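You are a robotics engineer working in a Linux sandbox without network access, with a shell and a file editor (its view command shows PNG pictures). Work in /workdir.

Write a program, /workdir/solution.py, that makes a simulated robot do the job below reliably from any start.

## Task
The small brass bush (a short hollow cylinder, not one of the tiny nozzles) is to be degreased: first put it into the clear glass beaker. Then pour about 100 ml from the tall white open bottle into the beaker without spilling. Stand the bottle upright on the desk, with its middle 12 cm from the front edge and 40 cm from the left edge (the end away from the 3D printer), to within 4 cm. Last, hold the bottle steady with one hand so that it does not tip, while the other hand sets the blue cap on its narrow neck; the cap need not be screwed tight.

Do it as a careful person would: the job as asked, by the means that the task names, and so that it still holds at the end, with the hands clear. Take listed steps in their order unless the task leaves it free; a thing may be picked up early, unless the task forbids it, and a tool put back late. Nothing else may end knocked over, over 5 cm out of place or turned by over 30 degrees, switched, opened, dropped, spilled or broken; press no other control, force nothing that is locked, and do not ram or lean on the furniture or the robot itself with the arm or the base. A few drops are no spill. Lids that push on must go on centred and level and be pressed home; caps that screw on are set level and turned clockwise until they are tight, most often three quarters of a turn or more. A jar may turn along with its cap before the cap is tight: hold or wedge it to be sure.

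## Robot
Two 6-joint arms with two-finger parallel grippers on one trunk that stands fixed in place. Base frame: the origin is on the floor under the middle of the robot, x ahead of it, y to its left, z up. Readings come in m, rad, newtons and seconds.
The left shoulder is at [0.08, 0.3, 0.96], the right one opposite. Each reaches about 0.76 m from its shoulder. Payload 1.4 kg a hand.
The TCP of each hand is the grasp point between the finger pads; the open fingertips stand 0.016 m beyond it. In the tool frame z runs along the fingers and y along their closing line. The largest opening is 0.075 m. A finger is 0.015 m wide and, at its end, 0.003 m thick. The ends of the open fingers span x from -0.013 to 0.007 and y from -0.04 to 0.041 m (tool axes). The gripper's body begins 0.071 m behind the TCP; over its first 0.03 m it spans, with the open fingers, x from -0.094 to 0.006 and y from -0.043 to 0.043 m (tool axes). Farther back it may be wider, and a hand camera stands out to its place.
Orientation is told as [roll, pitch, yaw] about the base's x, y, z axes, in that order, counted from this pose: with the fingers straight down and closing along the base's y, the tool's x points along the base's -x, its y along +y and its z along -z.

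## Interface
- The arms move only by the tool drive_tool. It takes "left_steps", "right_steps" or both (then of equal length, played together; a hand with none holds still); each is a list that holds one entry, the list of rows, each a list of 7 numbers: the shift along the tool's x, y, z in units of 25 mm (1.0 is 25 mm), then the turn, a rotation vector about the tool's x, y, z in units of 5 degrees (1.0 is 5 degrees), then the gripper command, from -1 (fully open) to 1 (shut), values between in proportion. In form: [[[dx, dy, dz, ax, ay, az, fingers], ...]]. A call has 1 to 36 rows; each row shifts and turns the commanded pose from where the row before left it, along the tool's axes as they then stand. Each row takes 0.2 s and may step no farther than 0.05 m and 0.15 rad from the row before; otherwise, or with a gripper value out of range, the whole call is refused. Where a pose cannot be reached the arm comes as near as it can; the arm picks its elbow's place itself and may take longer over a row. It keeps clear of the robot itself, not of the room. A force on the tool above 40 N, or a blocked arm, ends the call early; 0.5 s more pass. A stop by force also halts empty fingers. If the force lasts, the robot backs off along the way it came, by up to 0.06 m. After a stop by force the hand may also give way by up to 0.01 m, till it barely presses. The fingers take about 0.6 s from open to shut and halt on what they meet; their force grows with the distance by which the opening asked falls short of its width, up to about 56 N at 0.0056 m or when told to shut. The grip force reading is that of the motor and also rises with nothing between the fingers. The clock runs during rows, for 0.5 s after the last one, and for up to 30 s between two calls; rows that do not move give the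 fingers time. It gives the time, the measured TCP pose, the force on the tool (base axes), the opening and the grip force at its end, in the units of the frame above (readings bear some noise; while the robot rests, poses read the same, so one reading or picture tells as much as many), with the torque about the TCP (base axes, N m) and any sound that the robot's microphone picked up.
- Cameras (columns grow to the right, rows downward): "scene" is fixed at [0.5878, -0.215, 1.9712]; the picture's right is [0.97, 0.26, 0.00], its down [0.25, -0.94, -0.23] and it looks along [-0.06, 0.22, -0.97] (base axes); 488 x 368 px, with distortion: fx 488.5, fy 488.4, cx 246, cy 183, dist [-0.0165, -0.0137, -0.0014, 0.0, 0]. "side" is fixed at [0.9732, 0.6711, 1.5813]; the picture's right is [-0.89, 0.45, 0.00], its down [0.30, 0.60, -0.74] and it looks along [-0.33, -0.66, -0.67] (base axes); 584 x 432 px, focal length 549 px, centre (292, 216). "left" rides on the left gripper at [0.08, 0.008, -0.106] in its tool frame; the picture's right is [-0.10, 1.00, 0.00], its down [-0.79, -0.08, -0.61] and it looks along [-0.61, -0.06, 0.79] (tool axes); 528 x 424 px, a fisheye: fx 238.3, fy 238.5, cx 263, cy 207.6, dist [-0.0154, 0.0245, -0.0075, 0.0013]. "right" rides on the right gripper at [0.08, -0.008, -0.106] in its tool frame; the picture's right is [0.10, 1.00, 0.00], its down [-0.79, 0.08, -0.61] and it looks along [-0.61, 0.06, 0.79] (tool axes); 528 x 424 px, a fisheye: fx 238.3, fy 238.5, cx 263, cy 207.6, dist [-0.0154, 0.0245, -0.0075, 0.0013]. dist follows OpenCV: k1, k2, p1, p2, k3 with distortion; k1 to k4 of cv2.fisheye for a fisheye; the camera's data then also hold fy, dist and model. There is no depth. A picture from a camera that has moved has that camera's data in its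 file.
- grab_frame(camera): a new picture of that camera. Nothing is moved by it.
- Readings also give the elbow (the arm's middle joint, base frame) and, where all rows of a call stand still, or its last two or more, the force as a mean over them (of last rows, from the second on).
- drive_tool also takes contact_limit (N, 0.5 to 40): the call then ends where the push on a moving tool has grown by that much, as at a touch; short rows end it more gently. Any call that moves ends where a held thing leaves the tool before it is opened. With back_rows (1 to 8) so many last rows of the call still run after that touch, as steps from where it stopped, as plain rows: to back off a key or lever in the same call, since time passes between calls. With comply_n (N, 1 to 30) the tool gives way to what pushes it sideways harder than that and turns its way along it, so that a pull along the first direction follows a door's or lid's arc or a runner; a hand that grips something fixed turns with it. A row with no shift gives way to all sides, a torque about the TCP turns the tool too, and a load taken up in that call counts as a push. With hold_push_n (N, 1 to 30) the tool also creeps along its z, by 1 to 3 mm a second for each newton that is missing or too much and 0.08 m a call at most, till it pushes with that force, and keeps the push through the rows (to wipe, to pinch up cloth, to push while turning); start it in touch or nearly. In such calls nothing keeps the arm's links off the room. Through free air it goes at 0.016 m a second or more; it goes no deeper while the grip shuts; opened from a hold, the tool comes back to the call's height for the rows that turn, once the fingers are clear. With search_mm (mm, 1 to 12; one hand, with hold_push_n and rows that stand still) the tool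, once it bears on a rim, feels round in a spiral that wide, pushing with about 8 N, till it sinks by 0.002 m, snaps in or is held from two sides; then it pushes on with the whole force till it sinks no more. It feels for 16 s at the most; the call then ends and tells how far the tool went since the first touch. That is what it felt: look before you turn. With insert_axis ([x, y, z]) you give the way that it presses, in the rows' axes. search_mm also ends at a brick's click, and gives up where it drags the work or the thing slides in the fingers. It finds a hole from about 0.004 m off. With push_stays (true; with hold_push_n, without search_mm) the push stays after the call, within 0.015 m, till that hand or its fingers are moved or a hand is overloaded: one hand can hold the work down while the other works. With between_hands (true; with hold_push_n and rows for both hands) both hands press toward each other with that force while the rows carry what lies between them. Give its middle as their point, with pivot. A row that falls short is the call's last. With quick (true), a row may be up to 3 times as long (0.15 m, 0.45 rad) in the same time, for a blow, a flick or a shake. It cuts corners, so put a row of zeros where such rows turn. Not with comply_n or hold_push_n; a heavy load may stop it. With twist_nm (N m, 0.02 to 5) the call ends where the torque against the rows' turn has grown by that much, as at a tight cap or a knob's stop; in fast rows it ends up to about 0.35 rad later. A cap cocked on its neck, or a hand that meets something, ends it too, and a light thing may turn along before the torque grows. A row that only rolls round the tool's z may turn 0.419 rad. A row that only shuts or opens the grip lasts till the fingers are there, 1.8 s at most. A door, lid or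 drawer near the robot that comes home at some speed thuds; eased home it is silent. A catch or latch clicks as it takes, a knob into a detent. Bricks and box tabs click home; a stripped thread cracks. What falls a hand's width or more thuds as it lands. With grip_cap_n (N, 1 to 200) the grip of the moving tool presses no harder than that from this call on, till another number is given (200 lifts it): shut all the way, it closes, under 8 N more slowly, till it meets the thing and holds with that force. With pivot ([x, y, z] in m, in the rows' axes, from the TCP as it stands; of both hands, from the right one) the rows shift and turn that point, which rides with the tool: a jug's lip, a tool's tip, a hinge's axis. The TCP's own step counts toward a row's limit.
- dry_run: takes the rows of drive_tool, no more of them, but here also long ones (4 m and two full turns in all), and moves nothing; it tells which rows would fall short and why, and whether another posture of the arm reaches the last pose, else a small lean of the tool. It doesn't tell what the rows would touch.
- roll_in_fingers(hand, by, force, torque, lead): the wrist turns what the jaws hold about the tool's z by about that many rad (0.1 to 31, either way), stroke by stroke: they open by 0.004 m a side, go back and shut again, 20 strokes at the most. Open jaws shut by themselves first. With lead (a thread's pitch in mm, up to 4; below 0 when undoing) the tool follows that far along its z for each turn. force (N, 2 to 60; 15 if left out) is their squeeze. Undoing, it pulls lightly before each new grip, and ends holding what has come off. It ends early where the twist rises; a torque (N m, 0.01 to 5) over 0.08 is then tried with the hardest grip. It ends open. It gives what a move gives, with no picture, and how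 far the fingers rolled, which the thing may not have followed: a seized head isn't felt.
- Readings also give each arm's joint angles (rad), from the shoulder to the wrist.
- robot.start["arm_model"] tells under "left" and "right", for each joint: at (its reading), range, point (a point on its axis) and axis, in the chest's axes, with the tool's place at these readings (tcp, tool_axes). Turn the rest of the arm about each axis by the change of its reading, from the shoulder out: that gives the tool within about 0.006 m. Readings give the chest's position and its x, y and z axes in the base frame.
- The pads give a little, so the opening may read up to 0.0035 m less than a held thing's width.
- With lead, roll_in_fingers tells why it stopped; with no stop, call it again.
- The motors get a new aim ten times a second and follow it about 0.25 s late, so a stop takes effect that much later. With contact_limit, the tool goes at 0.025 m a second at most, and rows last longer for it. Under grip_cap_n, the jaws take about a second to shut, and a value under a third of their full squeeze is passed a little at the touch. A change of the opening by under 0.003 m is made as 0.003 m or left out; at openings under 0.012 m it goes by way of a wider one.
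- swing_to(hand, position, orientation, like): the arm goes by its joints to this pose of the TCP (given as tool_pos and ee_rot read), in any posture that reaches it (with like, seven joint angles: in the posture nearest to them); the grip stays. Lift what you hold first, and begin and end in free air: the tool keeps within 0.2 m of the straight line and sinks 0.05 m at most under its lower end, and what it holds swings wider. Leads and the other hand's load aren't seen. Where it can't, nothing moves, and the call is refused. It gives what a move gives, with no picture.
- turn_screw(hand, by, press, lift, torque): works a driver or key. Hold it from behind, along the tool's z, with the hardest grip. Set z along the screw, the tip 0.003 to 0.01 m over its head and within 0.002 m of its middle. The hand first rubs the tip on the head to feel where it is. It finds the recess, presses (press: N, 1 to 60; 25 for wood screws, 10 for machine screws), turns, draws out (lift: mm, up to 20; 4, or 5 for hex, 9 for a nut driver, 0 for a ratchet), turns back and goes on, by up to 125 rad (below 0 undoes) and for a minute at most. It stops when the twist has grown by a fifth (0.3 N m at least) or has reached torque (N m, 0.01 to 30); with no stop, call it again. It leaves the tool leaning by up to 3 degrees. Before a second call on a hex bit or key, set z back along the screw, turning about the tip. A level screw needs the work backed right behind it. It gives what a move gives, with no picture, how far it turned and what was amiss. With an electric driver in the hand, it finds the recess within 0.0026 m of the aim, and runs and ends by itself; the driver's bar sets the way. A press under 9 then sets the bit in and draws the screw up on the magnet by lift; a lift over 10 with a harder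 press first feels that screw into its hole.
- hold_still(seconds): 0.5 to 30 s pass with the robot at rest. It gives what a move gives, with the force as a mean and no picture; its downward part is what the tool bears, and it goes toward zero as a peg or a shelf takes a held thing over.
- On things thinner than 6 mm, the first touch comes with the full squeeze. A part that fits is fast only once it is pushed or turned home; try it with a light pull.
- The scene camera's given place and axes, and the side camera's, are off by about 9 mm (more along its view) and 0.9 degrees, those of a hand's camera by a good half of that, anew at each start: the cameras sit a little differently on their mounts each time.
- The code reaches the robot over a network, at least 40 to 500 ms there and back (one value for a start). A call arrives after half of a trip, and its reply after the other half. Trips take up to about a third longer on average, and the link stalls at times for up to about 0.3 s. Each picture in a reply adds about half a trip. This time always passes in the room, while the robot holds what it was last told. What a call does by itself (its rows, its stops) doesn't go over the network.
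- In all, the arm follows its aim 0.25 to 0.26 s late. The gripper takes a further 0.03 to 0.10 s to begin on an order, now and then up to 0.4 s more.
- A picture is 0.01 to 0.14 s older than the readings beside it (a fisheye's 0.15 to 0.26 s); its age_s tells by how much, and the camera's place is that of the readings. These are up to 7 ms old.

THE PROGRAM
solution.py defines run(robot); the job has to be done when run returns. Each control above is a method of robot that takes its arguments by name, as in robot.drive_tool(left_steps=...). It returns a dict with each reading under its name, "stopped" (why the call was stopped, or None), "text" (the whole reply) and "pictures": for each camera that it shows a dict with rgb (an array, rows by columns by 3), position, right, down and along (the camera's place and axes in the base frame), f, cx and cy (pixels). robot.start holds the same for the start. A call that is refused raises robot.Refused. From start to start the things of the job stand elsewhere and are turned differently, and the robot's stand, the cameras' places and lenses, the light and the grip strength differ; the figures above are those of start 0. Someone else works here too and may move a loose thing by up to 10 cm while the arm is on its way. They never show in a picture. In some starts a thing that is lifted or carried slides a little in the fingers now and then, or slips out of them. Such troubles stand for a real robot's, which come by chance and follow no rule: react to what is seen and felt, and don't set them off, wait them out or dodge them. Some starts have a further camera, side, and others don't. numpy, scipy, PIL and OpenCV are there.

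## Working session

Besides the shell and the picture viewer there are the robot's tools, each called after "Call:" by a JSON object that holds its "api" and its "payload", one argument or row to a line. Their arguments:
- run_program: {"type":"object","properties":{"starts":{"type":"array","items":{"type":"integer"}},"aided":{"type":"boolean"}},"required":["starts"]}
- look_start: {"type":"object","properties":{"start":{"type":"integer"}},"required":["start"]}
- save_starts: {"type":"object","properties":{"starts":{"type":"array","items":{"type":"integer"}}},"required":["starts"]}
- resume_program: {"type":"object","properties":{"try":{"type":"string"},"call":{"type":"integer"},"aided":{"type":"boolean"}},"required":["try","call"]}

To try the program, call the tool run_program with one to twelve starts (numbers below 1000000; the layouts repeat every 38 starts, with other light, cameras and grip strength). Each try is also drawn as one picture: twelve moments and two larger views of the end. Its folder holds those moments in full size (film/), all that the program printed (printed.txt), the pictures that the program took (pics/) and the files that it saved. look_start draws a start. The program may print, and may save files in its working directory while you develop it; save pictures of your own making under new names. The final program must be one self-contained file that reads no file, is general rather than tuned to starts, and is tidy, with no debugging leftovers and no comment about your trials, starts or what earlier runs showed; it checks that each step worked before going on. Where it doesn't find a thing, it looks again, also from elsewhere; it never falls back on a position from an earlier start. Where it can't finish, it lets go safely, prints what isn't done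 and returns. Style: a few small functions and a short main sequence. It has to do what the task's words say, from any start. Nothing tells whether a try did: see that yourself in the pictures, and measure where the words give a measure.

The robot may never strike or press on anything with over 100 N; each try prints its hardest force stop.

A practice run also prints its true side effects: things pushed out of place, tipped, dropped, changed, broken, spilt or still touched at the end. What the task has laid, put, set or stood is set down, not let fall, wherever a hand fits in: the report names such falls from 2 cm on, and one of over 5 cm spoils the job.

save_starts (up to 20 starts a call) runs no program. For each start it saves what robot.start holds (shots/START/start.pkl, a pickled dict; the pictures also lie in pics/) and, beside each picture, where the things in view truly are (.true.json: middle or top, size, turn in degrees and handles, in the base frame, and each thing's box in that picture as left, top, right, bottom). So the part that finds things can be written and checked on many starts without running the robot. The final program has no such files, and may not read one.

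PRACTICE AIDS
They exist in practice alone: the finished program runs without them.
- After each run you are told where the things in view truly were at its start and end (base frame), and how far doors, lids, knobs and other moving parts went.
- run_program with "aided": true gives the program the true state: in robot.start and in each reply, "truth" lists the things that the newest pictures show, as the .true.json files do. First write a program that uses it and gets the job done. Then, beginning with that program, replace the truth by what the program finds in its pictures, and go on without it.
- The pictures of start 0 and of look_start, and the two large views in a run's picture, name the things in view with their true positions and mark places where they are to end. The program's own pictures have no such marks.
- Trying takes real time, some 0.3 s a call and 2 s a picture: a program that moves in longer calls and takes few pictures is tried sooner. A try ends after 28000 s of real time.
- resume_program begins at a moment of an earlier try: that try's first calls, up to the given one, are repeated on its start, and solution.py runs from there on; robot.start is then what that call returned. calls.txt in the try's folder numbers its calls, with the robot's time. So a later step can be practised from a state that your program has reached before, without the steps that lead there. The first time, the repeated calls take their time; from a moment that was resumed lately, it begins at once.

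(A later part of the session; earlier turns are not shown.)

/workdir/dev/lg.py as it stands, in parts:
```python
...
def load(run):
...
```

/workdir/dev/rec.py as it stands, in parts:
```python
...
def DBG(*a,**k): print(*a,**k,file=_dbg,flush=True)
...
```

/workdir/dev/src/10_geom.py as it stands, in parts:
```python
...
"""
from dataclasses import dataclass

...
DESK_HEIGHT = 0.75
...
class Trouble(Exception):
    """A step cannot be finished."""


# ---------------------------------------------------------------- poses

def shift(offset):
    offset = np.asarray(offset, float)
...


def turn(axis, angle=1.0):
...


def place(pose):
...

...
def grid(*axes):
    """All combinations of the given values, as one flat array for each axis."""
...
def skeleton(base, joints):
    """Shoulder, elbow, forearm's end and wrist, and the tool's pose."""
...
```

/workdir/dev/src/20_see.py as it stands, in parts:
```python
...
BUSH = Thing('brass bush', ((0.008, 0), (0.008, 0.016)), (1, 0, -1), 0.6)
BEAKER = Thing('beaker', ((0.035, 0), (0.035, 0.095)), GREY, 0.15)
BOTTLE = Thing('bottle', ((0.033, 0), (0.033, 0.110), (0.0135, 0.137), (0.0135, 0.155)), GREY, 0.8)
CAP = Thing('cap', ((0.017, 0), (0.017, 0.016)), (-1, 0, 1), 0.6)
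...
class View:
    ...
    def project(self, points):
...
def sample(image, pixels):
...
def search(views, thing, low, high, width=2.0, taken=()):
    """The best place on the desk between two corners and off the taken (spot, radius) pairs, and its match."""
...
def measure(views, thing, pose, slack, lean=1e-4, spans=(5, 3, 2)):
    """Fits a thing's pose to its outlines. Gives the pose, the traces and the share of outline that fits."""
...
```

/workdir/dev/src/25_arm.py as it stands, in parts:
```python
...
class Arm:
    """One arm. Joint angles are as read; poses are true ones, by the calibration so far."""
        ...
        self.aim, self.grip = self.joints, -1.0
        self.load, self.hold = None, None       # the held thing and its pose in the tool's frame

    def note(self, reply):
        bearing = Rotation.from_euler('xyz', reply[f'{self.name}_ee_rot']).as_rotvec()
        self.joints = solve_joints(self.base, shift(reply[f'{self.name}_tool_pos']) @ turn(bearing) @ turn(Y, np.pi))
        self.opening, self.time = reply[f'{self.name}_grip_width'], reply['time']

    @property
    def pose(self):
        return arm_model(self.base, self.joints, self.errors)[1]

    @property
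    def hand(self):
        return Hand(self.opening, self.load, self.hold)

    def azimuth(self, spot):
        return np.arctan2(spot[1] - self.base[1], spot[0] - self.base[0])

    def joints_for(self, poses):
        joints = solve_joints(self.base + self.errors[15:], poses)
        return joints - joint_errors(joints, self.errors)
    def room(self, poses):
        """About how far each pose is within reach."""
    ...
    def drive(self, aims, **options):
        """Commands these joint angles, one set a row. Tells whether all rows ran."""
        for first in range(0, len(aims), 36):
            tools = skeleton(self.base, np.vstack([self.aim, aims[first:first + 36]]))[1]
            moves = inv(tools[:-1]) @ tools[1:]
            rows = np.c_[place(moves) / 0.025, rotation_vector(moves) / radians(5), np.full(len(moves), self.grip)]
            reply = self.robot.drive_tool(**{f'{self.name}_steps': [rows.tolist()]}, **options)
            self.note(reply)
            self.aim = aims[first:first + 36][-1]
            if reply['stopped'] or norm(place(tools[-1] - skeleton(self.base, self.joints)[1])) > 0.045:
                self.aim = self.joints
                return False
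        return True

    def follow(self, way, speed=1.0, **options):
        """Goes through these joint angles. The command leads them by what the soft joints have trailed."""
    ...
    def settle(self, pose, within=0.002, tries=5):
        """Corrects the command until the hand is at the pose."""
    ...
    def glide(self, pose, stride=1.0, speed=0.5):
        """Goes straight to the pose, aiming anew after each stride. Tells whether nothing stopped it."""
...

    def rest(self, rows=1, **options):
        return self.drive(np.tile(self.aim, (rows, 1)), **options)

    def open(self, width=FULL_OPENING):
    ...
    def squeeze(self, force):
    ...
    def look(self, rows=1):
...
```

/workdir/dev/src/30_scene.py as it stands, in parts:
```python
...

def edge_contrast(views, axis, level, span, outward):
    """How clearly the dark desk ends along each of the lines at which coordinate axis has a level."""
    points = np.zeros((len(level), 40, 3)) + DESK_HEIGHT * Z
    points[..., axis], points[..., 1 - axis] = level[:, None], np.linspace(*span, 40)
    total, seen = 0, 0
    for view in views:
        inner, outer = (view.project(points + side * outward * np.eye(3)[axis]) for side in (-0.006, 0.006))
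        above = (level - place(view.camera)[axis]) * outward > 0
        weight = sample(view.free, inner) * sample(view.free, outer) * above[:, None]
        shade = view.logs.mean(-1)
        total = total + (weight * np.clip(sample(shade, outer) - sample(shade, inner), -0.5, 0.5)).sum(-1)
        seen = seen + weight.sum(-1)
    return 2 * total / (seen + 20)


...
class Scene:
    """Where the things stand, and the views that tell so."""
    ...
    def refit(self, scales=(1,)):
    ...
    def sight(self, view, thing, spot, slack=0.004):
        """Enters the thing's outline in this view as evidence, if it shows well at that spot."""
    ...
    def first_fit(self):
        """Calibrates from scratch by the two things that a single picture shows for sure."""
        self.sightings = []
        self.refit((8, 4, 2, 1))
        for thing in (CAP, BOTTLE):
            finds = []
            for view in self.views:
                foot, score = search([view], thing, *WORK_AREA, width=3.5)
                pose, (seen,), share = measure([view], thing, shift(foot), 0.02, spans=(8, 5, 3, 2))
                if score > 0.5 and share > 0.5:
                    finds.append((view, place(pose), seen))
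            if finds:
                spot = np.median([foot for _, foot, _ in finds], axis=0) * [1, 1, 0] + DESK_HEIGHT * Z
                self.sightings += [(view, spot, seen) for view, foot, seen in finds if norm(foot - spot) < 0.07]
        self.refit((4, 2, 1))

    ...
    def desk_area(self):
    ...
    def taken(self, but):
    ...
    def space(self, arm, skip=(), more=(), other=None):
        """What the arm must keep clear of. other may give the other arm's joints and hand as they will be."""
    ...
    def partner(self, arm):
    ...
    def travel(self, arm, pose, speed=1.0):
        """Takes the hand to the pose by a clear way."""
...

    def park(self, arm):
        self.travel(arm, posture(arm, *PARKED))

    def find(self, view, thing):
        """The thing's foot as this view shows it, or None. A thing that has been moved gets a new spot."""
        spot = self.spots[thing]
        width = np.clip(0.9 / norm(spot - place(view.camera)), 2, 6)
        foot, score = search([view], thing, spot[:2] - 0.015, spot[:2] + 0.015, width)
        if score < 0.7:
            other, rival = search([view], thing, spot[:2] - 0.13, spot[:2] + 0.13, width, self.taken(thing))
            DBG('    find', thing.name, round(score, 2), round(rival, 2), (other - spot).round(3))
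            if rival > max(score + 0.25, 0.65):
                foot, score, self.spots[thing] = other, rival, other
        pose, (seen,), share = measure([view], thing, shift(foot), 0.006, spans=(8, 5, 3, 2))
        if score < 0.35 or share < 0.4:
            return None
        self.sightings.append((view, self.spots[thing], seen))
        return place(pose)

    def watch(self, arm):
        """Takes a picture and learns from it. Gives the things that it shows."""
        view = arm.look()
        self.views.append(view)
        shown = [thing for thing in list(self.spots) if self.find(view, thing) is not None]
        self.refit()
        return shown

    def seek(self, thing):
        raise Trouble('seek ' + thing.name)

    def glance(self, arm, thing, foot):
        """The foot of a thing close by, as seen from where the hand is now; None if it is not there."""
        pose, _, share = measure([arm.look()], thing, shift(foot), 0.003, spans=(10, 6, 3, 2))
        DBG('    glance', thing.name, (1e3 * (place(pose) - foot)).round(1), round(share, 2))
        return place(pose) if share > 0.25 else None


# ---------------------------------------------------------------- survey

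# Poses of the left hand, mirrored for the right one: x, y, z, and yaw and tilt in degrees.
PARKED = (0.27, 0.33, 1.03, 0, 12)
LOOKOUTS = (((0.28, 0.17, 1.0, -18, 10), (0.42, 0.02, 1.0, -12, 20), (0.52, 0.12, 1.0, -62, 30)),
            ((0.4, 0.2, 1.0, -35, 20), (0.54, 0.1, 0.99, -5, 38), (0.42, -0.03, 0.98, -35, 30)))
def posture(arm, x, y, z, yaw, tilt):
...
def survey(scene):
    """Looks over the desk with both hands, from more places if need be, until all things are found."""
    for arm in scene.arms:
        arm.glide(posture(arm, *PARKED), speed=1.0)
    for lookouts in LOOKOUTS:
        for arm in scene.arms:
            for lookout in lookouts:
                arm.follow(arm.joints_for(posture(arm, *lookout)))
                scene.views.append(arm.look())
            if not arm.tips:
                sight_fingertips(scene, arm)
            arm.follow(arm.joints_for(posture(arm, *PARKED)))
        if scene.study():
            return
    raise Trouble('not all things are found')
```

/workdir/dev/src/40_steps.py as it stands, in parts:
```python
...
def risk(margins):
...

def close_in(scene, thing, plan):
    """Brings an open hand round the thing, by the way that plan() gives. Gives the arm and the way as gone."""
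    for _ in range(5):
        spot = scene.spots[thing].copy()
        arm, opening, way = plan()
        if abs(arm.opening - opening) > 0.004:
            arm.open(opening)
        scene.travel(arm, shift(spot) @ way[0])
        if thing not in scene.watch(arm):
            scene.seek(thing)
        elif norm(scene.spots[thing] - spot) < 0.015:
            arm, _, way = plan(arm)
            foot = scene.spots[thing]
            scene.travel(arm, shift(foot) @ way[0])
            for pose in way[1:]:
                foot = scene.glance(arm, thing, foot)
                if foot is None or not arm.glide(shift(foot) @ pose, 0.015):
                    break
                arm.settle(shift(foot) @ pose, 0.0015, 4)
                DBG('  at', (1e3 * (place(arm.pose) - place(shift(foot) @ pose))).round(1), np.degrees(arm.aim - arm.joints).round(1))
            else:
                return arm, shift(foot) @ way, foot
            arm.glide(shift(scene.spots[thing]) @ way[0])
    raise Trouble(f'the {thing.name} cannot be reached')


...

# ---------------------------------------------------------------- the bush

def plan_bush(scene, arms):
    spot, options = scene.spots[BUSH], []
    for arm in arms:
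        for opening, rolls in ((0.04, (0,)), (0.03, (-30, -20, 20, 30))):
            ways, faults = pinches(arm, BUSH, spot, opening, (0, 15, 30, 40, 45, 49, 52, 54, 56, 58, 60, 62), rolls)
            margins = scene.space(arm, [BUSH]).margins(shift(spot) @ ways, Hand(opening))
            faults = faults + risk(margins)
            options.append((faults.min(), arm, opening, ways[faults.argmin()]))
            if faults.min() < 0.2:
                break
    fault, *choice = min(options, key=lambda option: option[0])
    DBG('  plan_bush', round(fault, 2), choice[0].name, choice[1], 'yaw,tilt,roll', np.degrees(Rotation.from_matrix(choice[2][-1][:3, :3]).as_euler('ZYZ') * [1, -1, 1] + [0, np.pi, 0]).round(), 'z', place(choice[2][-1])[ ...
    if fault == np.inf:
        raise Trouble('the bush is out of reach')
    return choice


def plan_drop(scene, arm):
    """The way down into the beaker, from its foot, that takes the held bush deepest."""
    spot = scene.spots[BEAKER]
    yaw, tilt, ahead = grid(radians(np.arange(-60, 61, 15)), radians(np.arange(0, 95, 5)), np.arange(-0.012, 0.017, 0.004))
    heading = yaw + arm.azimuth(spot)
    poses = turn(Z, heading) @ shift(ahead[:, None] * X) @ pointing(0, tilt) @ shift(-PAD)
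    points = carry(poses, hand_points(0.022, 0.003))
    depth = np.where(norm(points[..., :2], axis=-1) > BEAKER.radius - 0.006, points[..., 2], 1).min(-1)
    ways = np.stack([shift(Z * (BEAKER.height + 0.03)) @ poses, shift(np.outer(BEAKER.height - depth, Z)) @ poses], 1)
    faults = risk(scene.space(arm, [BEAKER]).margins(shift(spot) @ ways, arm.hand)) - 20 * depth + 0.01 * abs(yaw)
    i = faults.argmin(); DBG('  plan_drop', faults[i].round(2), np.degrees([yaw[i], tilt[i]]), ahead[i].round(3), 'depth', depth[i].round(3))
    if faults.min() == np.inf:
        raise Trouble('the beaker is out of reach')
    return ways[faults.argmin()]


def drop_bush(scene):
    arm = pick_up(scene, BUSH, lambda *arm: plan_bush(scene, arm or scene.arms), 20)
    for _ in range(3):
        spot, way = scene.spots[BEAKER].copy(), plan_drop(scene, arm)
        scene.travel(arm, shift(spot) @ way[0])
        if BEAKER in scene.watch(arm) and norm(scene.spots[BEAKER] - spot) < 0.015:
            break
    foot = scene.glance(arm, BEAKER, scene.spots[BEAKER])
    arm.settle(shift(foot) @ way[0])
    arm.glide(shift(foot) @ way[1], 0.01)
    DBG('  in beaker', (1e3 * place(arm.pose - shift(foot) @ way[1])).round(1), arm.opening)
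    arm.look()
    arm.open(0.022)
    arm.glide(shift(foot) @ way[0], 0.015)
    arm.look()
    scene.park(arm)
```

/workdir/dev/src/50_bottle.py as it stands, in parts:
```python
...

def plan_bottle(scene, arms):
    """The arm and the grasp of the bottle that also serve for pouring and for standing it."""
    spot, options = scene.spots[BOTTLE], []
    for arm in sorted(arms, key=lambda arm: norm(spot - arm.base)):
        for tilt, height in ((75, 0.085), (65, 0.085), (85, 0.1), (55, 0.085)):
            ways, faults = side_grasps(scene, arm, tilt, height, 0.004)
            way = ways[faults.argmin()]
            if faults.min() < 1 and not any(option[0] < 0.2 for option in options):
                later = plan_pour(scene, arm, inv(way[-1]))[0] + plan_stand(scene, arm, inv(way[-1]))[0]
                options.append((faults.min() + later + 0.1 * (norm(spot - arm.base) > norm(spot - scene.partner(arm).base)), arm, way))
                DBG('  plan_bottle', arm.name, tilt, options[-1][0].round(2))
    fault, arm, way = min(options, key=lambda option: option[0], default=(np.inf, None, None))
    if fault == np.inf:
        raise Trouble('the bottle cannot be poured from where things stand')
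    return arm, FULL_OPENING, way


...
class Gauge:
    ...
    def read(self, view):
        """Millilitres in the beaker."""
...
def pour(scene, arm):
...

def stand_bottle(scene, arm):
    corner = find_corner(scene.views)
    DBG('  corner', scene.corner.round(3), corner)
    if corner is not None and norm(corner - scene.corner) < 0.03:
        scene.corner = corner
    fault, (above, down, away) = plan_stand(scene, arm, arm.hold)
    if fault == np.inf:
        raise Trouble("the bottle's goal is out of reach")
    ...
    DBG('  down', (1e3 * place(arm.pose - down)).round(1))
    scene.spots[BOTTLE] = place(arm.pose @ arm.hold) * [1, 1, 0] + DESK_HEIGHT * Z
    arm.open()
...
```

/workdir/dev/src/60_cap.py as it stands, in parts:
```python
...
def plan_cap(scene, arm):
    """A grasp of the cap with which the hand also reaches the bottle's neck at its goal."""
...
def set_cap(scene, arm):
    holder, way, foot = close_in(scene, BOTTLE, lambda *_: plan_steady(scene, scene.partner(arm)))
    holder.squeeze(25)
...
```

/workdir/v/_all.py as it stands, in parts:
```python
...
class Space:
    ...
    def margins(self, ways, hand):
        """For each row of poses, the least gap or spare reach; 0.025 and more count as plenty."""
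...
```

```bash
cd /workdir && python3 - <<'E'
p='dev/src/10_geom.py'; s=open(p).read()
s=s.replace('''    """A step cannot be finished."""
''','''    """A step cannot be finished."""


class Slip(Trouble):
    """A held thing has left the fingers."""
''')
open(p,'w').write(s)

p='dev/src/25_arm.py'; s=open(p).read()
s=s.replace('''    def azimuth(self, spot):''','''    @property
    def holds(self):
        """Whether the fingers are still as far apart as the load is wide."""
        return self.load is not None and self.opening > 1.6 * self.load.radius - 0.003

    def azimuth(self, spot):''')
s=s.replace('''            self.aim = aims[first:first + 36][-1]
            if reply['stopped'] or norm(place(tools[-1] - skeleton(self.base, self.joints)[1])) > 0.045:
                self.aim = self.joints
                return False
        return True
''','''            halted = reply['stopped'] or norm(place(tools[-1] - skeleton(self.base, self.joints)[1])) > 0.045
            self.aim = self.joints if halted else aims[first:first + 36][-1]
            if self.load is not None and not self.holds:
                lost, self.load = self.load, None
                raise Slip(f'the {lost.name} does not stay in the fingers')
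            if halted:
                return False
        return True
''')
open(p,'w').write(s)

p='dev/src/30_scene.py'; s=open(p).read()
a=s.index('    def park(self, arm):'); b=s.index('# ---------------------------------------------------------------- survey')
s=s[:a]+'''    def park(self, arm):
        self.travel(arm, posture(arm, *PARKED))

    def find(self, view, thing, foot):
        """The thing's foot near the given one, or wherever it has been moved, and its trace; or None."""
        width = np.clip(0.9 / norm(foot - place(view.camera)), 2, 6)
        near, score = search([view], thing, foot[:2] - 0.012, foot[:2] + 0.012, width)
        if score < 0.7:
            other, rival = search([view], thing, foot[:2] - 0.13, foot[:2] + 0.13, width, self.taken(thing))
            if rival > 0.3: DBG('    find', thing.name, round(score, 2), round(rival, 2), (other - foot).round(3))
            if rival > max(score + 0.2, 0.6):
                near, score = other, rival
        pose, (seen,), share = measure([view], thing, shift(near), 0.005, spans=(8, 5, 3, 2))
        if score > 0.35 and share > 0.35:
            return place(pose), seen
        return None

    def watch(self, arm):
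        """Takes a picture and learns from it. Gives the things that it shows."""
        view, shown = arm.look(), []
        for thing, spot in self.spots.items():
            found = self.find(view, thing, spot)
            if found:
                if norm(found[0] - spot) > 0.02:
                    DBG('  MOVED', thing.name, (found[0] - spot).round(3))
                    self.spots[thing] = on_desk(found[0])
                self.sightings.append((view, self.spots[thing], found[1]))
                shown.append(thing)
        self.views.append(view)
        self.refit()
        return shown

    def glance(self, arm, thing, foot):
        """The foot of a thing close by, as seen from where the hand is now; None if it is not there."""
        found = self.find(arm.look(), thing, foot)
        DBG('    glance', thing.name, found and (1e3 * (found[0] - foot)).round(1))
        if found and norm(found[0] - foot) < 0.012:
            return found[0]
        return None

    def seek(self, thing):
        """Looks all over the desk for a thing that is not where it was."""
        self.spots.pop(thing, None)
        free = [arm for arm in self.arms if arm.load is not BOTTLE]
        for arm in free:
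            arm.rise()
            self.park(arm)
        for lookouts in LOOKOUTS:
            for arm in free:
                views = []
                for lookout in lookouts:
                    with suppress(Trouble):
                        self.travel(arm, posture(arm, *lookout))
                        views.append(arm.look())
                self.park(arm)
                spot, score = search(views, thing, *self.desk_area(), taken=self.taken(thing)) if views else (None, 0)
                DBG('  seek', thing.name, arm.name, score, spot)
                if score > 0.5:
                    self.spots[thing] = spot
                    return
        raise Trouble(f'the {thing.name} is not found')


'''+s[b:]
s=s.replace("spot = np.median([foot for _, foot, _ in finds], axis=0) * [1, 1, 0] + DESK_HEIGHT * Z","spot = on_desk(np.median([foot for _, foot, _ in finds], axis=0))")
s=s.replace('''def edge_contrast(''','''def on_desk(point):
    return np.array([point[0], point[1], DESK_HEIGHT])


def edge_contrast(''')
open(p,'w').write(s)

p='dev/src/10_geom.py'; s=open(p).read()
s=s.replace('from dataclasses import dataclass','from contextlib import suppress\nfrom dataclasses import dataclass')
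open(p,'w').write(s)

p='dev/src/25_arm.py'; s=open(p).read()
s=s.replace('''    def rest(self''','''    def rise(self):
        """Goes straight up out of the things on the desk, as far as the arm reaches."""
        poses = shift(np.outer(np.arange(0.02, DESK_HEIGHT + 0.2 - place(self.pose)[2], 0.02), Z)) @ self.pose
        poses = poses[np.cumprod(self.room(poses) > 0).astype(bool)]
        if len(poses):
            self.follow(self.joints_for(poses), 0.7)

    def rest(self''')
open(p,'w').write(s)

p='dev/src/40_steps.py'; s=open(p).read()
a=s.index('def close_in('); b=s.index('# ---------------------------------------------------------------- the bush')
s=s[:a]+'''def hover(scene, thing, plan):
    """Brings a hand to the start of a way that plan() gives, and makes sure that the thing is still there."""
    for _ in range(5):
        spot = scene.spots[thing].copy()
        arm, opening, way = plan()
        if arm.load is None and abs(arm.opening - opening) > 0.004:
            arm.open(opening)
        scene.travel(arm, shift(spot) @ way[0])
        if thing not in scene.watch(arm):
            scene.seek(thing)
        elif norm(scene.spots[thing] - spot) > 0.015:
            scene.park(arm)
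        else:
            return arm, way
    raise Trouble(f'the {thing.name} is not found where it was')


def close_in(scene, thing, plan):
    """Takes a hand along the way that plan() gives, by sight. Gives the arm, the way and the thing's foot."""
    for _ in range(4):
        arm, way = hover(scene, thing, plan)
        foot = scene.spots[thing]
        arm.settle(shift(foot) @ way[0])
        for pose in way[1:]:
            foot = scene.glance(arm, thing, foot)
            if foot is None or not arm.glide(shift(foot) @ pose, 0.015):
                break
            arm.settle(shift(foot) @ pose, 0.0015, 4)
            DBG('  at', (1e3 * (place(arm.pose) - place(shift(foot) @ pose))).round(1))
        else:
            return arm, shift(foot) @ way, foot
        arm.glide(shift(scene.spots[thing]) @ way[0])
    raise Trouble(f'the {thing.name} cannot be reached')


def pick_up(scene, thing, plan, force):
    """Grasps and lifts the thing. Gives the arm that holds it."""
    for _ in range(4):
        arm, way, foot = close_in(scene, thing, plan)
        opening = arm.opening
        arm.squeeze(force)
        arm.load, arm.hold = thing, inv(arm.pose) @ shift(foot)
        DBG('  grasped', arm.opening)
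        with suppress(Slip):
            if arm.holds:
                arm.glide(shift(0.04 * Z) @ arm.pose if thing is BOTTLE else way[0])
                del scene.spots[thing]
                return arm
        DBG('  MISSED')
        arm.open(opening)
        arm.glide(way[0])
    raise Trouble(f'the {thing.name} does not stay in the fingers')


'''+s[b:]
a=s.index('def drop_bush(')
s=s[:a]+'''def bush_inside(view, foot):
    """Whether a patch of brass shows on the floor of the beaker."""
    x, y = grid(*[np.linspace(-1, 1, 60) * BEAKER.radius] * 2)
    pixels = view.project(foot + np.c_[x, y, np.full(len(x), 0.012)][np.hypot(x, y) < BEAKER.radius - 0.004])
    shade = sample(view.logs, pixels) @ BUSH.tint
    brass = (shade > np.median(shade) + BUSH.contrast / 2) * sample(view.free, pixels)
    DBG('  bush_inside', brass.mean().round(3))
    return brass.mean() > 0.02


def drop_bush(scene):
    for _ in range(4):
        with suppress(Slip):
            arm = pick_up(scene, BUSH, lambda: plan_bush(scene), 20)
            arm, way, foot = close_in(scene, BEAKER, lambda: plan_drop(scene, arm))
            arm.open(0.022)
            arm.glide(way[0], 0.015)
        if bush_inside(arm.look(), scene.spots[BEAKER]):
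            return scene.park(arm)
        scene.seek(BUSH)
    raise Trouble('the bush is not in the beaker')
'''
s=s.replace('def plan_bush(scene, arms):','def plan_bush(scene):').replace('    for arm in arms:\n        for opening, rolls','    for arm in scene.arms:\n        for opening, rolls')
s=s.replace('''        raise Trouble('the beaker is out of reach')
    return ways[faults.argmin()]''','''        raise Trouble('the beaker is out of reach')
    return arm, arm.opening, ways[faults.argmin()]''')
open(p,'w').write(s)

p='dev/src/50_bottle.py'; s=open(p).read()
s=s.replace('def plan_bottle(scene, arms):','def plan_bottle(scene):').replace('for arm in sorted(arms, key','for arm in sorted(scene.arms, key')
s=s.replace('''def stand_bottle(''','''def hold_aside(scene, arm):
    """Takes the upright bottle out of the other arm's way."""
    spin, x, y, z = grid(radians(np.arange(0, 360, 15)), (0.32, 0.38, 0.44, 0.5), (0.2, 0.26, 0.32, 0.38), (0.04, 0.08, 0.12))
    poses = shift(np.c_[x, y * arm.side, z + DESK_HEIGHT]) @ turn(Z, spin) @ inv(arm.hold)
    faults = (risk(scene.space(arm).margins(poses[:, None], arm.hand) - 0.005) + 0.2 * z - 0.5 * y
              + 0.05 * abs(arm.joints_for(poses)[:, 4]))
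    i = faults.argmin(); DBG('  aside', faults[i], x[i], y[i], z[i], np.degrees(arm.joints_for(poses[i])).round())
    scene.travel(arm, poses[faults.argmin()], 0.6)


def stand_bottle(''')
s=s.replace("scene.spots[BOTTLE] = place(arm.pose @ arm.hold) * [1, 1, 0] + DESK_HEIGHT * Z","scene.spots[BOTTLE] = on_desk(place(arm.pose @ arm.hold))")
open(p,'w').write(s)
p='dev/src/60_cap.py'; s=open(p).read()
s=s.replace("lambda *_: plan_steady","lambda: plan_steady")
open(p,'w').write(s)
E
cat > dev/x4.py <<'E'


def run(robot):
    scene = Scene([Arm(robot, 'left'), Arm(robot, 'right')])
    try:
        survey(scene)
        DBG(scene.corner, [len(a.tips) for a in scene.arms])
        drop_bush(scene)
        arm = pick_up(scene, BOTTLE, lambda: plan_bottle(scene), 40)
        pour(scene, arm)
        scene.park(scene.partner(arm))
        hold_aside(scene, arm)
        capper = pick_up(scene, CAP, lambda: plan_cap(scene, scene.partner(arm)), 15)
        scene.park(capper)
        stand_bottle(scene, arm)
        set_cap(scene, capper)
    except Trouble as t:
        print('TROUBLE', t); DBG('TROUBLE', t)
E
dev/mk.sh x4
```

```text
(no output)
```

Call:
{"api": "run_program", "payload": {
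  "starts": [1,2,4,8]
}}

```text
start 1: the program ran to its end; ended at 417 s after 283 calls; force stops 1, the hardest at 40 N; side effects: ipa/cap was dropped, not set down; picture: runs/014_start1/film.png
truly, at the start (base frame, m): brass bush middle [0.672, 0.146, 0.758], turned -171.0 degrees; lab beaker middle [0.547, 0.036, 0.797], turned -59.0 degrees; alcohol bottle middle [0.375, -0.129, 0.827], turned 174.0 degrees; black desk top top [0.65, -0.08, 0.75], turned -90.0 degrees; alcohol bottle cap middle [0.42, 0.041, 0.758], turned -90.0 degrees; sticky note middle [0.412, -0.284, 0.754], its own corners [[0.371, -0.25, 0.753], [0.377, -0.325, 0.753], [0.452, -0.319, 0.754], [0.446, -0.244, 0.754]], 100% lying open; sticky note pad middle [0.411, -0.285, 0.751], turned -85.0 degrees; pennant key tag middle [0.508, 0.208, 0.753], turned -137.0 degrees; rubber grommet middle [0.48, 0.423, 0.753], turned 0.0 degrees; spray button middle [0.578, -0.39, 0.858], slid to -0.0 (shut 0.0, open 0.004); spray bottle middle [0.578, -0.39, 0.798], turned -142.0 degrees; pencil middle [0.577, -0.324, 0.754], turned -108.0 degrees; printed test tower middle [0.636, -0.338, 0.871], turned -82.0 degrees; spray cap middle [0.406, -0.528, 0.764], turned -90.0 degrees; pennant key tag middle [0.6, 0.187, 0.753], turned -142.0 degrees; nozzle packet middle [0.618, -0.152, 0.757], turned -140.0 degrees
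truly, at the end (base frame, m): brass bush middle [0.532, 0.041, 0.762], turned 176.0 degrees; lab beaker middle [0.546, 0.036, 0.797], turned -59.0 degrees; alcohol bottle middle [0.479, -0.108, 0.827], turned 153.0 degrees; black desk top top [0.65, -0.08, 0.75], turned -90.0 degrees; alcohol bottle cap middle [0.482, 0.081, 0.758], turned 101.0 degrees; sticky note middle [0.412, -0.284, 0.754], its own corners [[0.371, -0.25, 0.753], [0.377, -0.325, 0.753], [0.452, -0.319, 0.754], [0.446, -0.244, 0.754]], 100% lying open; next sticky note middle [0.412, -0.284, 0.753], its own corners [[0.371, -0.25, 0.753], [0.377, -0.325, 0.753], [0.452, -0.319, 0.753], [0.446, -0.244, 0.753]], 100% lying open; sticky note pad middle [0.411, -0.285, 0.751], turned -85.0 degrees; spray button middle [0.578, -0.39, 0.858], slid to -0.0 (shut 0.0, open 0.004); spray cap middle [0.406, -0.528, 0.764], turned -90.0 degrees; rubber grommet middle [0.48, 0.423, 0.753], turned 0.0 degrees; pennant key tag middle [0.508, 0.208, 0.753], turned -137.0 degrees; print head lead middle [0.616, -0.509, 1.046]; spray bottle middle [0.578, -0.39, 0.798], turned -142.0 degrees; printed test tower middle [0.636, -0.338, 0.871], turned -82.0 degrees; pencil middle [0.577, -0.324, 0.754], turned -108.0 degrees
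truly, parts that move: spray button slides from 0 (shut) to 4 (open) mm: -0 at the start, -0 to -0 on the way, -0 at the end; head end stop slides from 0 (shut) to 2 (open) mm: -0 at the start, -0 to -0 on the way, -0 at the end; gantry end stop slides from 0 (shut) to 2 (open) mm: -0 at the start, -0 to -0 on the way, -0 at the end; print head slides from 0 (shut) to 170 (open) mm: 0 at the start, 0 to 0 on the way, 0 at the end; taped box flap turns from 0 (shut) to 255 (open) degrees: 238 at the start, 238 to 238 on the way, 238 at the end; right box flap turns from 0 (shut) to 255 (open) degrees: 246 at the start, 246 to 246 on the way, 246 at the end
  [call 179 drive_tool stopped: stopped in row 6 (right hand): the force on the tool passed its limit at 40 N (the readings are from after the stop); the commanded pose is now the measured one]

start 2: the program ran to its end; ended at 426 s after 284 calls; force stops 0; side effects: none; picture: runs/014_start2/film.png
truly, at the start (base frame, m): brass bush middle [0.701, 0.031, 0.758], turned 16.0 degrees; lab beaker middle [0.435, 0.0, 0.797], turned -8.0 degrees; alcohol bottle middle [0.318, -0.111, 0.827], turned -48.0 degrees; black desk top top [0.55, -0.13, 0.75], turned -90.0 degrees; alcohol bottle cap middle [0.403, -0.07, 0.758], turned -90.0 degrees; rubber grommet middle [0.38, 0.373, 0.753], turned 0.0 degrees; sticky note middle [0.312, -0.334, 0.754], its own corners [[0.271, -0.3, 0.753], [0.277, -0.375, 0.753], [0.352, -0.369, 0.754], [0.346, -0.294, 0.754]], 100% lying open; spray button middle [0.478, -0.44, 0.858], slid to -0.0 (shut 0.0, open 0.004); sticky note pad middle [0.311, -0.335, 0.751], turned -85.0 degrees; printed test tower middle [0.536, -0.388, 0.871], turned -82.0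 degrees; pencil middle [0.477, -0.374, 0.754], turned -108.0 degrees; spray bottle middle [0.478, -0.44, 0.798], turned -142.0 degrees; pennant key tag middle [0.408, 0.158, 0.753], turned -137.0 degrees; nozzle packet middle [0.518, -0.202, 0.757], turned -140.0 degrees; pennant key tag middle [0.5, 0.137, 0.753], turned -142.0 degrees; right box flap middle [0.598, 0.423, 0.862], turned to 246.0 degrees (shut 0.0, open 255.0)
truly, at the end (base frame, m): brass bush middle [0.444, -0.005, 0.762], turned 5.0 degrees; lab beaker middle [0.435, 0.0, 0.797], turned -8.0 degrees; alcohol bottle middle [0.372, -0.146, 0.827], turned -58.0 degrees; black desk top top [0.55, -0.13, 0.75], turned -90.0 degrees; alcohol bottle cap middle [0.372, -0.146, 0.903], turned 122.0 degrees; sticky note middle [0.312, -0.334, 0.754], its own corners [[0.271, -0.3, 0.753], [0.277, -0.375, 0.753], [0.352, -0.369, 0.754], [0.346, -0.294, 0.754]], 100% lying open; sticky note pad middle [0.311, -0.335, 0.751], turned -85.0 degrees; spray button middle [0.478, -0.44, 0.858], slid to -0.0 (shut 0.0, open 0.004); rubber grommet middle [0.38, 0.373, 0.753], turned 0.0 degrees; printed test tower middle [0.536, -0.388, 0.871], turned -82.0 degrees; spray bottle middle [0.478, -0.44, 0.798], turned -142.0 degrees; print head lead middle [0.516, -0.559, 1.046]; taped box flap middle [0.423, 0.587, 0.878], turned to 238.0 degrees (shut 0.0, open 255.0); pencil middle [0.477, -0.374, 0.754], turned -108.0 degrees; pennant key tag middle [0.408, 0.158, 0.753], turned -137.0 degrees; spray cap middle [0.306, -0.578, 0.764], turned -90.0 degrees
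truly, parts that move: spray button slides from 0 (shut) to 4 (open) mm: -0 at the start, -0 to -0 on the way, -0 at the end; right box flap turns from 0 (shut) to 255 (open) degrees: 246 at the start, 246 to 246 on the way, 246 at the end; gantry end stop slides from 0 (shut) to 2 (open) mm: -0 at the start, -0 to -0 on the way, -0 at the end; head end stop slides from 0 (shut) to 2 (open) mm: -0 at the start, -0 to -0 on the way, -0 at the end; taped box flap turns from 0 (shut) to 255 (open) degrees: 238 at the start, 238 to 238 on the way, 238 at the end; print head slides from 0 (shut) to 170 (open) mm: 0 at the start, 0 to 0 on the way, 0 at the end; printer power switch turns from -12 (shut) to 12 (open) degrees: -12 at the start, -12 to -12 on the way, -12 at the end

start 4: the program ran to its end; ended at 428 s after 327 calls; force stops 0; side effects: none; picture: runs/014_start4/film.png
truly, at the start (base frame, m): brass bush middle [0.703, 0.148, 0.758], turned -42.0 degrees; lab beaker middle [0.547, 0.126, 0.797], turned 79.0 degrees; alcohol bottle middle [0.526, -0.091, 0.827], turned -71.0 degrees; black desk top top [0.7, -0.08, 0.75], turned -90.0 degrees; alcohol bottle cap middle [0.47, 0.037, 0.758], turned -90.0 degrees; sticky note middle [0.462, -0.284, 0.754], its own corners [[0.421, -0.25, 0.753], [0.427, -0.325, 0.753], [0.502, -0.319, 0.754], [0.496, -0.244, 0.754]], 100% lying open; sticky note pad middle [0.461, -0.285, 0.751], turned -85.0 degrees; rubber grommet middle [0.53, 0.423, 0.753], turned 0.0 degrees; pennant key tag middle [0.558, 0.208, 0.753], turned -137.0 degrees; spray button middle [0.628, -0.39, 0.858], slid to -0.0 (shut 0.0, open 0.004); spray cap middle [0.456, -0.528, 0.764], turned -90.0 degrees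; spray bottle middle [0.628, -0.39, 0.798], turned -142.0 degrees; pencil middle [0.627, -0.324, 0.754], turned -108.0 degrees; printed test tower middle [0.686, -0.338, 0.871], turned -82.0 degrees; pennant key tag middle [0.65, 0.187, 0.753], turned -142.0 degrees; nozzle packet middle [0.668, -0.152, 0.757], turned -140.0 degrees
truly, at the end (base frame, m): brass bush middle [0.539, 0.117, 0.762], turned 74.0 degrees; lab beaker middle [0.546, 0.126, 0.797], turned 79.0 degrees; alcohol bottle middle [0.516, -0.099, 0.827], turned -41.0 degrees; black desk top top [0.7, -0.08, 0.75], turned -90.0 degrees; alcohol bottle cap middle [0.516, -0.099, 0.904], turned -112.0 degrees; sticky note middle [0.459, -0.304, 0.754], its own corners [[0.423, -0.265, 0.753], [0.42, -0.34, 0.753], [0.495, -0.344, 0.754], [0.498, -0.268, 0.754]], 100% lying open; sticky note pad middle [0.459, -0.305, 0.751], turned -92.0 degrees; spray cap middle [0.456, -0.528, 0.764], turned -90.0 degrees; spray button middle [0.628, -0.39, 0.858], slid to -0.0 (shut 0.0, open 0.004); rubber grommet middle [0.53, 0.423, 0.753], turned 0.0 degrees; pennant key tag middle [0.558, 0.208, 0.753], turned -137.0 degrees; spray bottle middle [0.628, -0.39, 0.798], turned -142.0 degrees; print head lead middle [0.666, -0.509, 1.046]; printed test tower middle [0.686, -0.338, 0.871], turned -82.0 degrees; pencil middle [0.627, -0.324, 0.754], turned -108.0 degrees; print head middle [0.638, -0.578, 0.925], slid to 0.0 (shut 0.0, open 0.17)
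truly, parts that move: spray button slides from 0 (shut) to 4 (open) mm: -0 at the start, -0 to -0 on the way, -0 at the end; head end stop slides from 0 (shut) to 2 (open) mm: -0 at the start, -0 to -0 on the way, -0 at the end; gantry end stop slides from 0 (shut) to 2 (open) mm: -0 at the start, -0 to -0 on the way, -0 at the end; print head slides from 0 (shut) to 170 (open) mm: 0 at the start, 0 to 0 on the way, 0 at the end; right box flap turns from 0 (shut) to 255 (open) degrees: 246 at the start, 246 to 246 on the way, 246 at the end; taped box flap turns from 0 (shut) to 255 (open) degrees: 238 at the start, 238 to 238 on the way, 238 at the end; printer gantry slides from 0 (shut) to 200 (open) mm: -0 at the start, -0 to -0 on the way, -0 at the end; printer power switch turns from -12 (shut) to 12 (open) degrees: -12 at the start, -12 to -12 on the way, -12 at the end

start 8: the program ran to its end; ended at 411 s after 256 calls; force stops 0; side effects: ipa/cap is still touched; picture: runs/014_start8/film.png
truly, at the start (base frame, m): brass bush middle [0.715, -0.087, 0.758], turned -162.0 degrees; lab beaker middle [0.475, -0.045, 0.797], turned 28.0 degrees; alcohol bottle middle [0.479, -0.252, 0.827], turned -172.0 degrees; black desk top top [0.65, -0.13, 0.75], turned -90.0 degrees; alcohol bottle cap middle [0.42, -0.131, 0.758], turned -90.0 degrees; sticky note middle [0.412, -0.334, 0.754], its own corners [[0.371, -0.3, 0.753], [0.377, -0.375, 0.753], [0.452, -0.369, 0.754], [0.446, -0.294, 0.754]], 100% lying open; sticky note pad middle [0.411, -0.335, 0.751], turned -85.0 degrees; rubber grommet middle [0.48, 0.373, 0.753], turned 0.0 degrees; pennant key tag middle [0.508, 0.158, 0.753], turned -137.0 degrees; spray button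 middle [0.578, -0.44, 0.858], slid to -0.0 (shut 0.0, open 0.004); pencil middle [0.577, -0.374, 0.754], turned -108.0 degrees; spray bottle middle [0.578, -0.44, 0.798], turned -142.0 degrees; printed test tower middle [0.636, -0.388, 0.871], turned -82.0 degrees; nozzle packet middle [0.618, -0.202, 0.757], turned -140.0 degrees; pennant key tag middle [0.6, 0.137, 0.753], turned -142.0 degrees; spray cap middle [0.406, -0.578, 0.764], turned -90.0 degrees
truly, at the end (base frame, m): brass bush middle [0.468, -0.024, 0.762], turned -49.0 degrees; lab beaker middle [0.475, -0.045, 0.797], turned 29.0 degrees; alcohol bottle middle [0.466, -0.146, 0.827], turned -87.0 degrees; black desk top top [0.65, -0.13, 0.75], turned -90.0 degrees; alcohol bottle cap middle [0.283, 0.33, 1.02], turned -98.0 degrees; sticky note middle [0.412, -0.334, 0.754], its own corners [[0.371, -0.3, 0.753], [0.377, -0.375, 0.753], [0.452, -0.369, 0.754], [0.446, -0.294, 0.754]], 100% lying open; next sticky note middle [0.412, -0.334, 0.753], its own corners [[0.371, -0.3, 0.753], [0.377, -0.375, 0.753], [0.452, -0.369, 0.753], [0.446, -0.294, 0.753]], 100% lying open; sticky note pad middle [0.411, -0.335, 0.751], turned -85.0 degrees; brass nozzle middle [0.625, -0.205, 0.757], turned -140.0 degrees; nozzle packet middle [0.618, -0.202, 0.757], turned -140.0 degrees; pencil middle [0.577, -0.374, 0.754], turned -108.0 degrees; brass nozzle middle [0.643, -0.2, 0.757], turned -165.0 degrees; spray button middle [0.578, -0.44, 0.858], slid to -0.0 (shut 0.0, open 0.004); printed test tower middle [0.636, -0.388, 0.871], turned -82.0 degrees; spray bottle middle [0.578, -0.44, 0.798], turned -142.0 degrees; rubber grommet middle [0.48, 0.373, 0.753], turned 0.0 degrees
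truly, parts that move: spray button slides from 0 (shut) to 4 (open) mm: -0 at the start, -0 to -0 on the way, -0 at the end; gantry end stop slides from 0 (shut) to 2 (open) mm: -0 at the start, -0 to -0 on the way, -0 at the end; head end stop slides from 0 (shut) to 2 (open) mm: -0 at the start, -0 to -0 on the way, -0 at the end; taped box flap turns from 0 (shut) to 255 (open) degrees: 238 at the start, 238 to 238 on the way, 238 at the end; right box flap turns from 0 (shut) to 255 (open) degrees: 246 at the start, 246 to 246 on the way, 246 at the end; print head slides from 0 (shut) to 170 (open) mm: 0 at the start, 0 to 0 on the way, 0 at the end; printer power switch turns from -12 (shut) to 12 (open) degrees: -12 at the start, -12 to -12 on the way, -12 at the end
TROUBLE the bottle cannot be reached
```

```bash
cd /workdir && cat > dev/sh.sh <<'E'
#!/bin/sh
# dev/sh.sh RUN [from-pattern] : condensed dbg
awk -v p="${2:-.}" '$0~p{f=1} f' /workdir/runs/$1/dbg.txt | grep -v -e '^    gauge' -e 'plan_pour' | sed -e 's/^  pic \([0-9]*\) (call \([0-9]*\)) \(.\).*/#\1\3@\2/' -e 's/  */ /g' -e 's/stopped: stopped in row/STOP/' -e 's/the force on the tool passed its limit at//' -e 's/(the readings are.*//' | awk '/^#/{printf "%s ",$0; next}{print}' | cut -c1-170
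E
chmod +x dev/sh.sh; for s in 1 2 4 8; do echo "== $s"; dev/sh.sh 014_start$s poured; done
```

```text
== 1
 poured 129.5677240642998
 [call 179 STOP 6 (right hand):  40 N 
#50l@181  hold [-10.8 -0.7 -2.4] [-0.2 2.3 -0] 0.69
 poured 130.44913715317256
 aside -0.1304028229795499 0.44 0.32 0.04 [-2 6 162 -66 4 1]
 plan_cap 0.04 [0 35]
#51l@193  find beaker 0.62 0.62 [-0.007 0.002 0]
#52l@198  glance cap [-1.5 0.2 2.1]
 at [-0.8 0.3 -0.7]
#53l@203  glance cap [0.1 -0.4 -0.6]
 at [-0.3 0.7 -1.1]
 grasped 0.0323
 corner [0.33 0.302 0.75] [0.34 0.3 0.75]
 down [-0.5 0.9 -0.4]
 down [-0.3 0.2 -3.8]
 plan_steady 0.21 [77 80]
#54r@226  find beaker 0.28 0.52 [0.1 0.08 0]
 find bottle 0.54 0.59 [0.005 -0.018 0]
#55r@229  find bottle 0.48 0.48 [-0.003 0.001 0]
 glance bottle [0.7 0.3 0]
 at [-0.8 0.3 0.1]
#56r@234  find bottle 0.48 0.47 [-0.005 0.005 -0]
 glance bottle [-1.7 1.7 -0.9]
 at [0.5 0.1 -1]
#57l@244  hold [-1.4 -3.6 -1.8] [1.2 1.6 0] 0.34
 bottle [-0.9 -0.6 4.3] 0.81 cap off [0.1 -7 17.5]
#58l@248  hold [3.1 -10 -7.4] [6.6 8.5 -0] 0.36
 bottle [-0.7 3.5 4.2] 0.82 cap off [3.3 -12.3 5.1]
#59l@251  hold [0.5 -5.5 -0.7] [3 3 0] 0.45
 bottle [-2 6.8 4.3] 0.71 cap off [1.3 -7.9 4.4]
#60l@254  hold [0.3 -1.9 -0.4] [0.3 -0.7 -0] 0.45
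 bottle [-2.2 7.7 4.2] 0.7 cap off [0.3 -2.4 5.3]
#61l@259 #62r@261  seat 0.002 [-0.1 0.4 6.6]
 seat -0.002 [2.8 -1.9 1.9]
 seat -0.006 [-0.3 -0.3 -6.6]
 seat -0.01 [-0.1 -0.2 -10.2]
#63l@267 #64l@270 #65l@273 
== 2
 poured 83.73424344291483
#45l@169  hold [-3.3 0.3 -0.9] [-1 -1.7 -0] 0.84
 poured 84.61565653178761
 aside -0.1535254120936282 0.38 0.38 0.08 [-12 -14 172 -57 2 -4]
 plan_cap 0.08 [80 48]
#46l@183 #47l@189  glance cap [0.2 -0 -1.5]
 at [0.1 -0.1 0.2]
#48l@194  glance cap [1.6 1.6 -0.2]
 at [-0.3 -1 -0.4]
 grasped 0.0324
 corner [0.24 0.252 0.75] [0.24 0.252 0.75]
 down [1.1 0.3 2.3]
 down [2.2 3.2 2.7]
 plan_steady 0.18 [67 80]
#49r@221  find beaker 0.08 0.74 [-0.026 0.054 0]
 MOVED beaker [-0.031 0.047 -0.003]
 find bottle 0.63 0.64 [0 -0.006 0]
#50r@225  find bottle 0.56 0.56 [0 0.007 0]
 glance bottle [0 0.4 -0.3]
 at [-0.3 0.4 -0.1]
#51r@230  find bottle 0.53 0.42 [0.08 0.004 0]
 glance bottle [0.7 1.1 0.2]
 at [0.1 0.2 -0]
#52l@239  hold [-2.4 -0 -0.5] [-1.9 2 0] 0.57
 bottle [0.5 0.5 3.1] 0.72 cap off [-0.1 2.8 22.1]
#53l@244  hold [-0.2 0.2 -0.3] [0.2 0.2 -0] 0.56
 bottle [3.4 2.1 3.4] 0.7 cap off [-2.8 -2.6 12.9]
#54l@249  hold [0.8 0.2 0.3] [-0.2 0.1 0] 0.57
 bottle [3.2 2.7 2.9] 0.74 cap off [3.1 -1.9 13]
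#55l@254  hold [-2.4 -0.8 0.1] [0.2 0.7 0] 0.55
 bottle [3 2.5 2.7] 0.73 cap off [-2.8 -1 2.5]
#56l@259 #57r@261  seat 0.002 [0.6 -1.4 3.9]
 seat -0.002 [-0.5 0.1 -1]
 seat -0.006 [-0.8 -1.5 -2.3]
 seat -0.01 [-0.4 -1.4 -2.8]
#58l@267 #59l@270 #60l@273 
== 4
 poured 1.0576957066473436
#51l@194  hold [-3.1 -14 -1.2] [0 -9.4 -0] 0.23
 poured 1.0576957066473436
 aside -0.15324856437649353 0.38 0.38 0.04 [-16 -2 169 -59 -4 1]
 plan_cap 0.04 [-0 42]
#52l@208  find beaker 0.36 0.39 [0.118 0.095 0]
#53l@212  glance cap [0.1 2.1 0.5]
 at [-0.2 -0.6 -1.1]
#54l@217  glance cap [2.2 -1.2 -0.7]
 at [0.3 0.3 -0.7]
 grasped 0.0323
 corner [0.388 0.296 0.75] [0.392 0.3 0.75]
 down [3.6 3.5 9]
 down [4.5 4.9 8.3]
 plan_steady 0.18 [75 85]
#55r@249  find beaker 0.46 0.57 [-0.01 -0.045 0]
 find bottle 0.47 0.47 [-0.004 -0.008 0]
#56r@256  find bottle 0.47 0.47 [-0 0.005 0]
 glance bottle [1.6 -0.7 -1.3]
 at [0.6 -1 -1.1]
#57r@265  find bottle 0.51 0.69 [-0.035 -0.132 0.001]
 glance bottle [-1.4 -0.9 -0.4]
 at [0.5 -0.3 -1.1]
#58l@278  hold [-1.6 -0.4 -3] [-1 -2.2 0] 0.39
 bottle [-2.7 3.2 2.8] 0.72 cap off [-1.2 -4.5 18.5]
#59l@283  hold [0.4 -0.9 0.5] [0.5 -0.7 -0] 0.4
 bottle [0.5 1.7 3.6] 0.67 cap off [-5.9 2 -3.2]
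#60l@288  hold [-0.2 1.2 0.7] [-1.4 -0.3 -0] 0.39
 bottle [-0.8 3.8 4] 0.66 cap off [1.3 -1.8 6]
#61l@293  hold [-0.4 3.7 2.1] [-1.7 -0.9 -0] 0.41
 bottle [-1.5 -0.9 2.9] 0.74 cap off [0.9 7.5 7.7]
#62l@298 #63r@300  seat 0.002 [-4.5 3.4 2.2]
 seat -0.002 [-2.6 2.5 0.5]
 seat -0.006 [-0.3 -0.1 -0.8]
 seat -0.01 [1 -3.2 -1.9]
#64l@306 #65l@309 #66l@312 
== 8
 poured 98.71826595375221
#40l@163  hold [2.4 6.6 -12.5] [3.7 -1.7 -0] 0.86
 poured 107.53239684248008
 aside -0.15446624375723728 0.44 0.38 0.04 [-16 8 157 -58 -11 -1]
 plan_cap 0.06 [60 48]
#41l@176 #42l@179  glance cap [1.5 0.3 -0.8]
 at [0.2 -0.7 -1.1]
#43l@184  glance cap [2.3 1 1]
 at [-0 -0.1 -1.9]
 grasped 0.0322
 corner [0.334 0.248 0.75] [0.334 0.254 0.75]
 down [1.1 0.6 3.1]
 down [2.9 1.4 3]
 plan_steady 0.14 [61 80]
#44r@212  find beaker 0.5 0.72 [0.039 0.064 0]
 MOVED beaker [0.044 0.067 0.002]
 find bottle 0.53 0.55 [-0.006 -0.003 0]
#45r@217  find bottle 0.57 0.58 [-0.001 -0.005 0]
 glance bottle [0.3 1.4 1]
 at [0.4 -0.4 0.3]
#46r@222  find bottle 0.43 0.73 [-0.084 -0.116 -0.001]
 glance bottle None
 plan_steady 0.15 [61 80]
#47r@226  find beaker 0.69 0.7 [-0.002 -0.018 0]
 find bottle 0.49 0.49 [0.003 0.008 0]
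#48r@228  find bottle 0.55 0.55 [0 -0.005 0]
 glance bottle [0.2 -0.1 0.9]
 at [0.4 -0.1 0.5]
#49r@233  find bottle 0.43 0.75 [-0.083 -0.116 -0.001]
 glance bottle None
 plan_steady 0.15 [61 80]
#50r@237  find bottle 0.56 0.58 [-0.001 -0.006 0]
#51r@239  find bottle 0.6 0.61 [-0.001 -0.005 0]
 glance bottle [0.3 0.4 0.5]
 at [0.8 0 -0.6]
#52r@244  find bottle 0.47 0.74 [-0.077 -0.116 -0]
 glance bottle None
 plan_steady 0.15 [61 80]
#53r@248  find beaker 0.7 0.7 [-0.005 -0.003 0]
 find bottle 0.63 0.63 [0 -0.005 0]
#54r@250  find bottle 0.63 0.63 [0 -0.005 0]
 glance bottle [0.3 0.2 0.6]
 at [-0.4 -1.1 0]
#55r@255  find bottle 0.47 0.73 [-0.078 -0.118 -0.001]
 glance bottle None
TROUBLE the bottle cannot be reached
```

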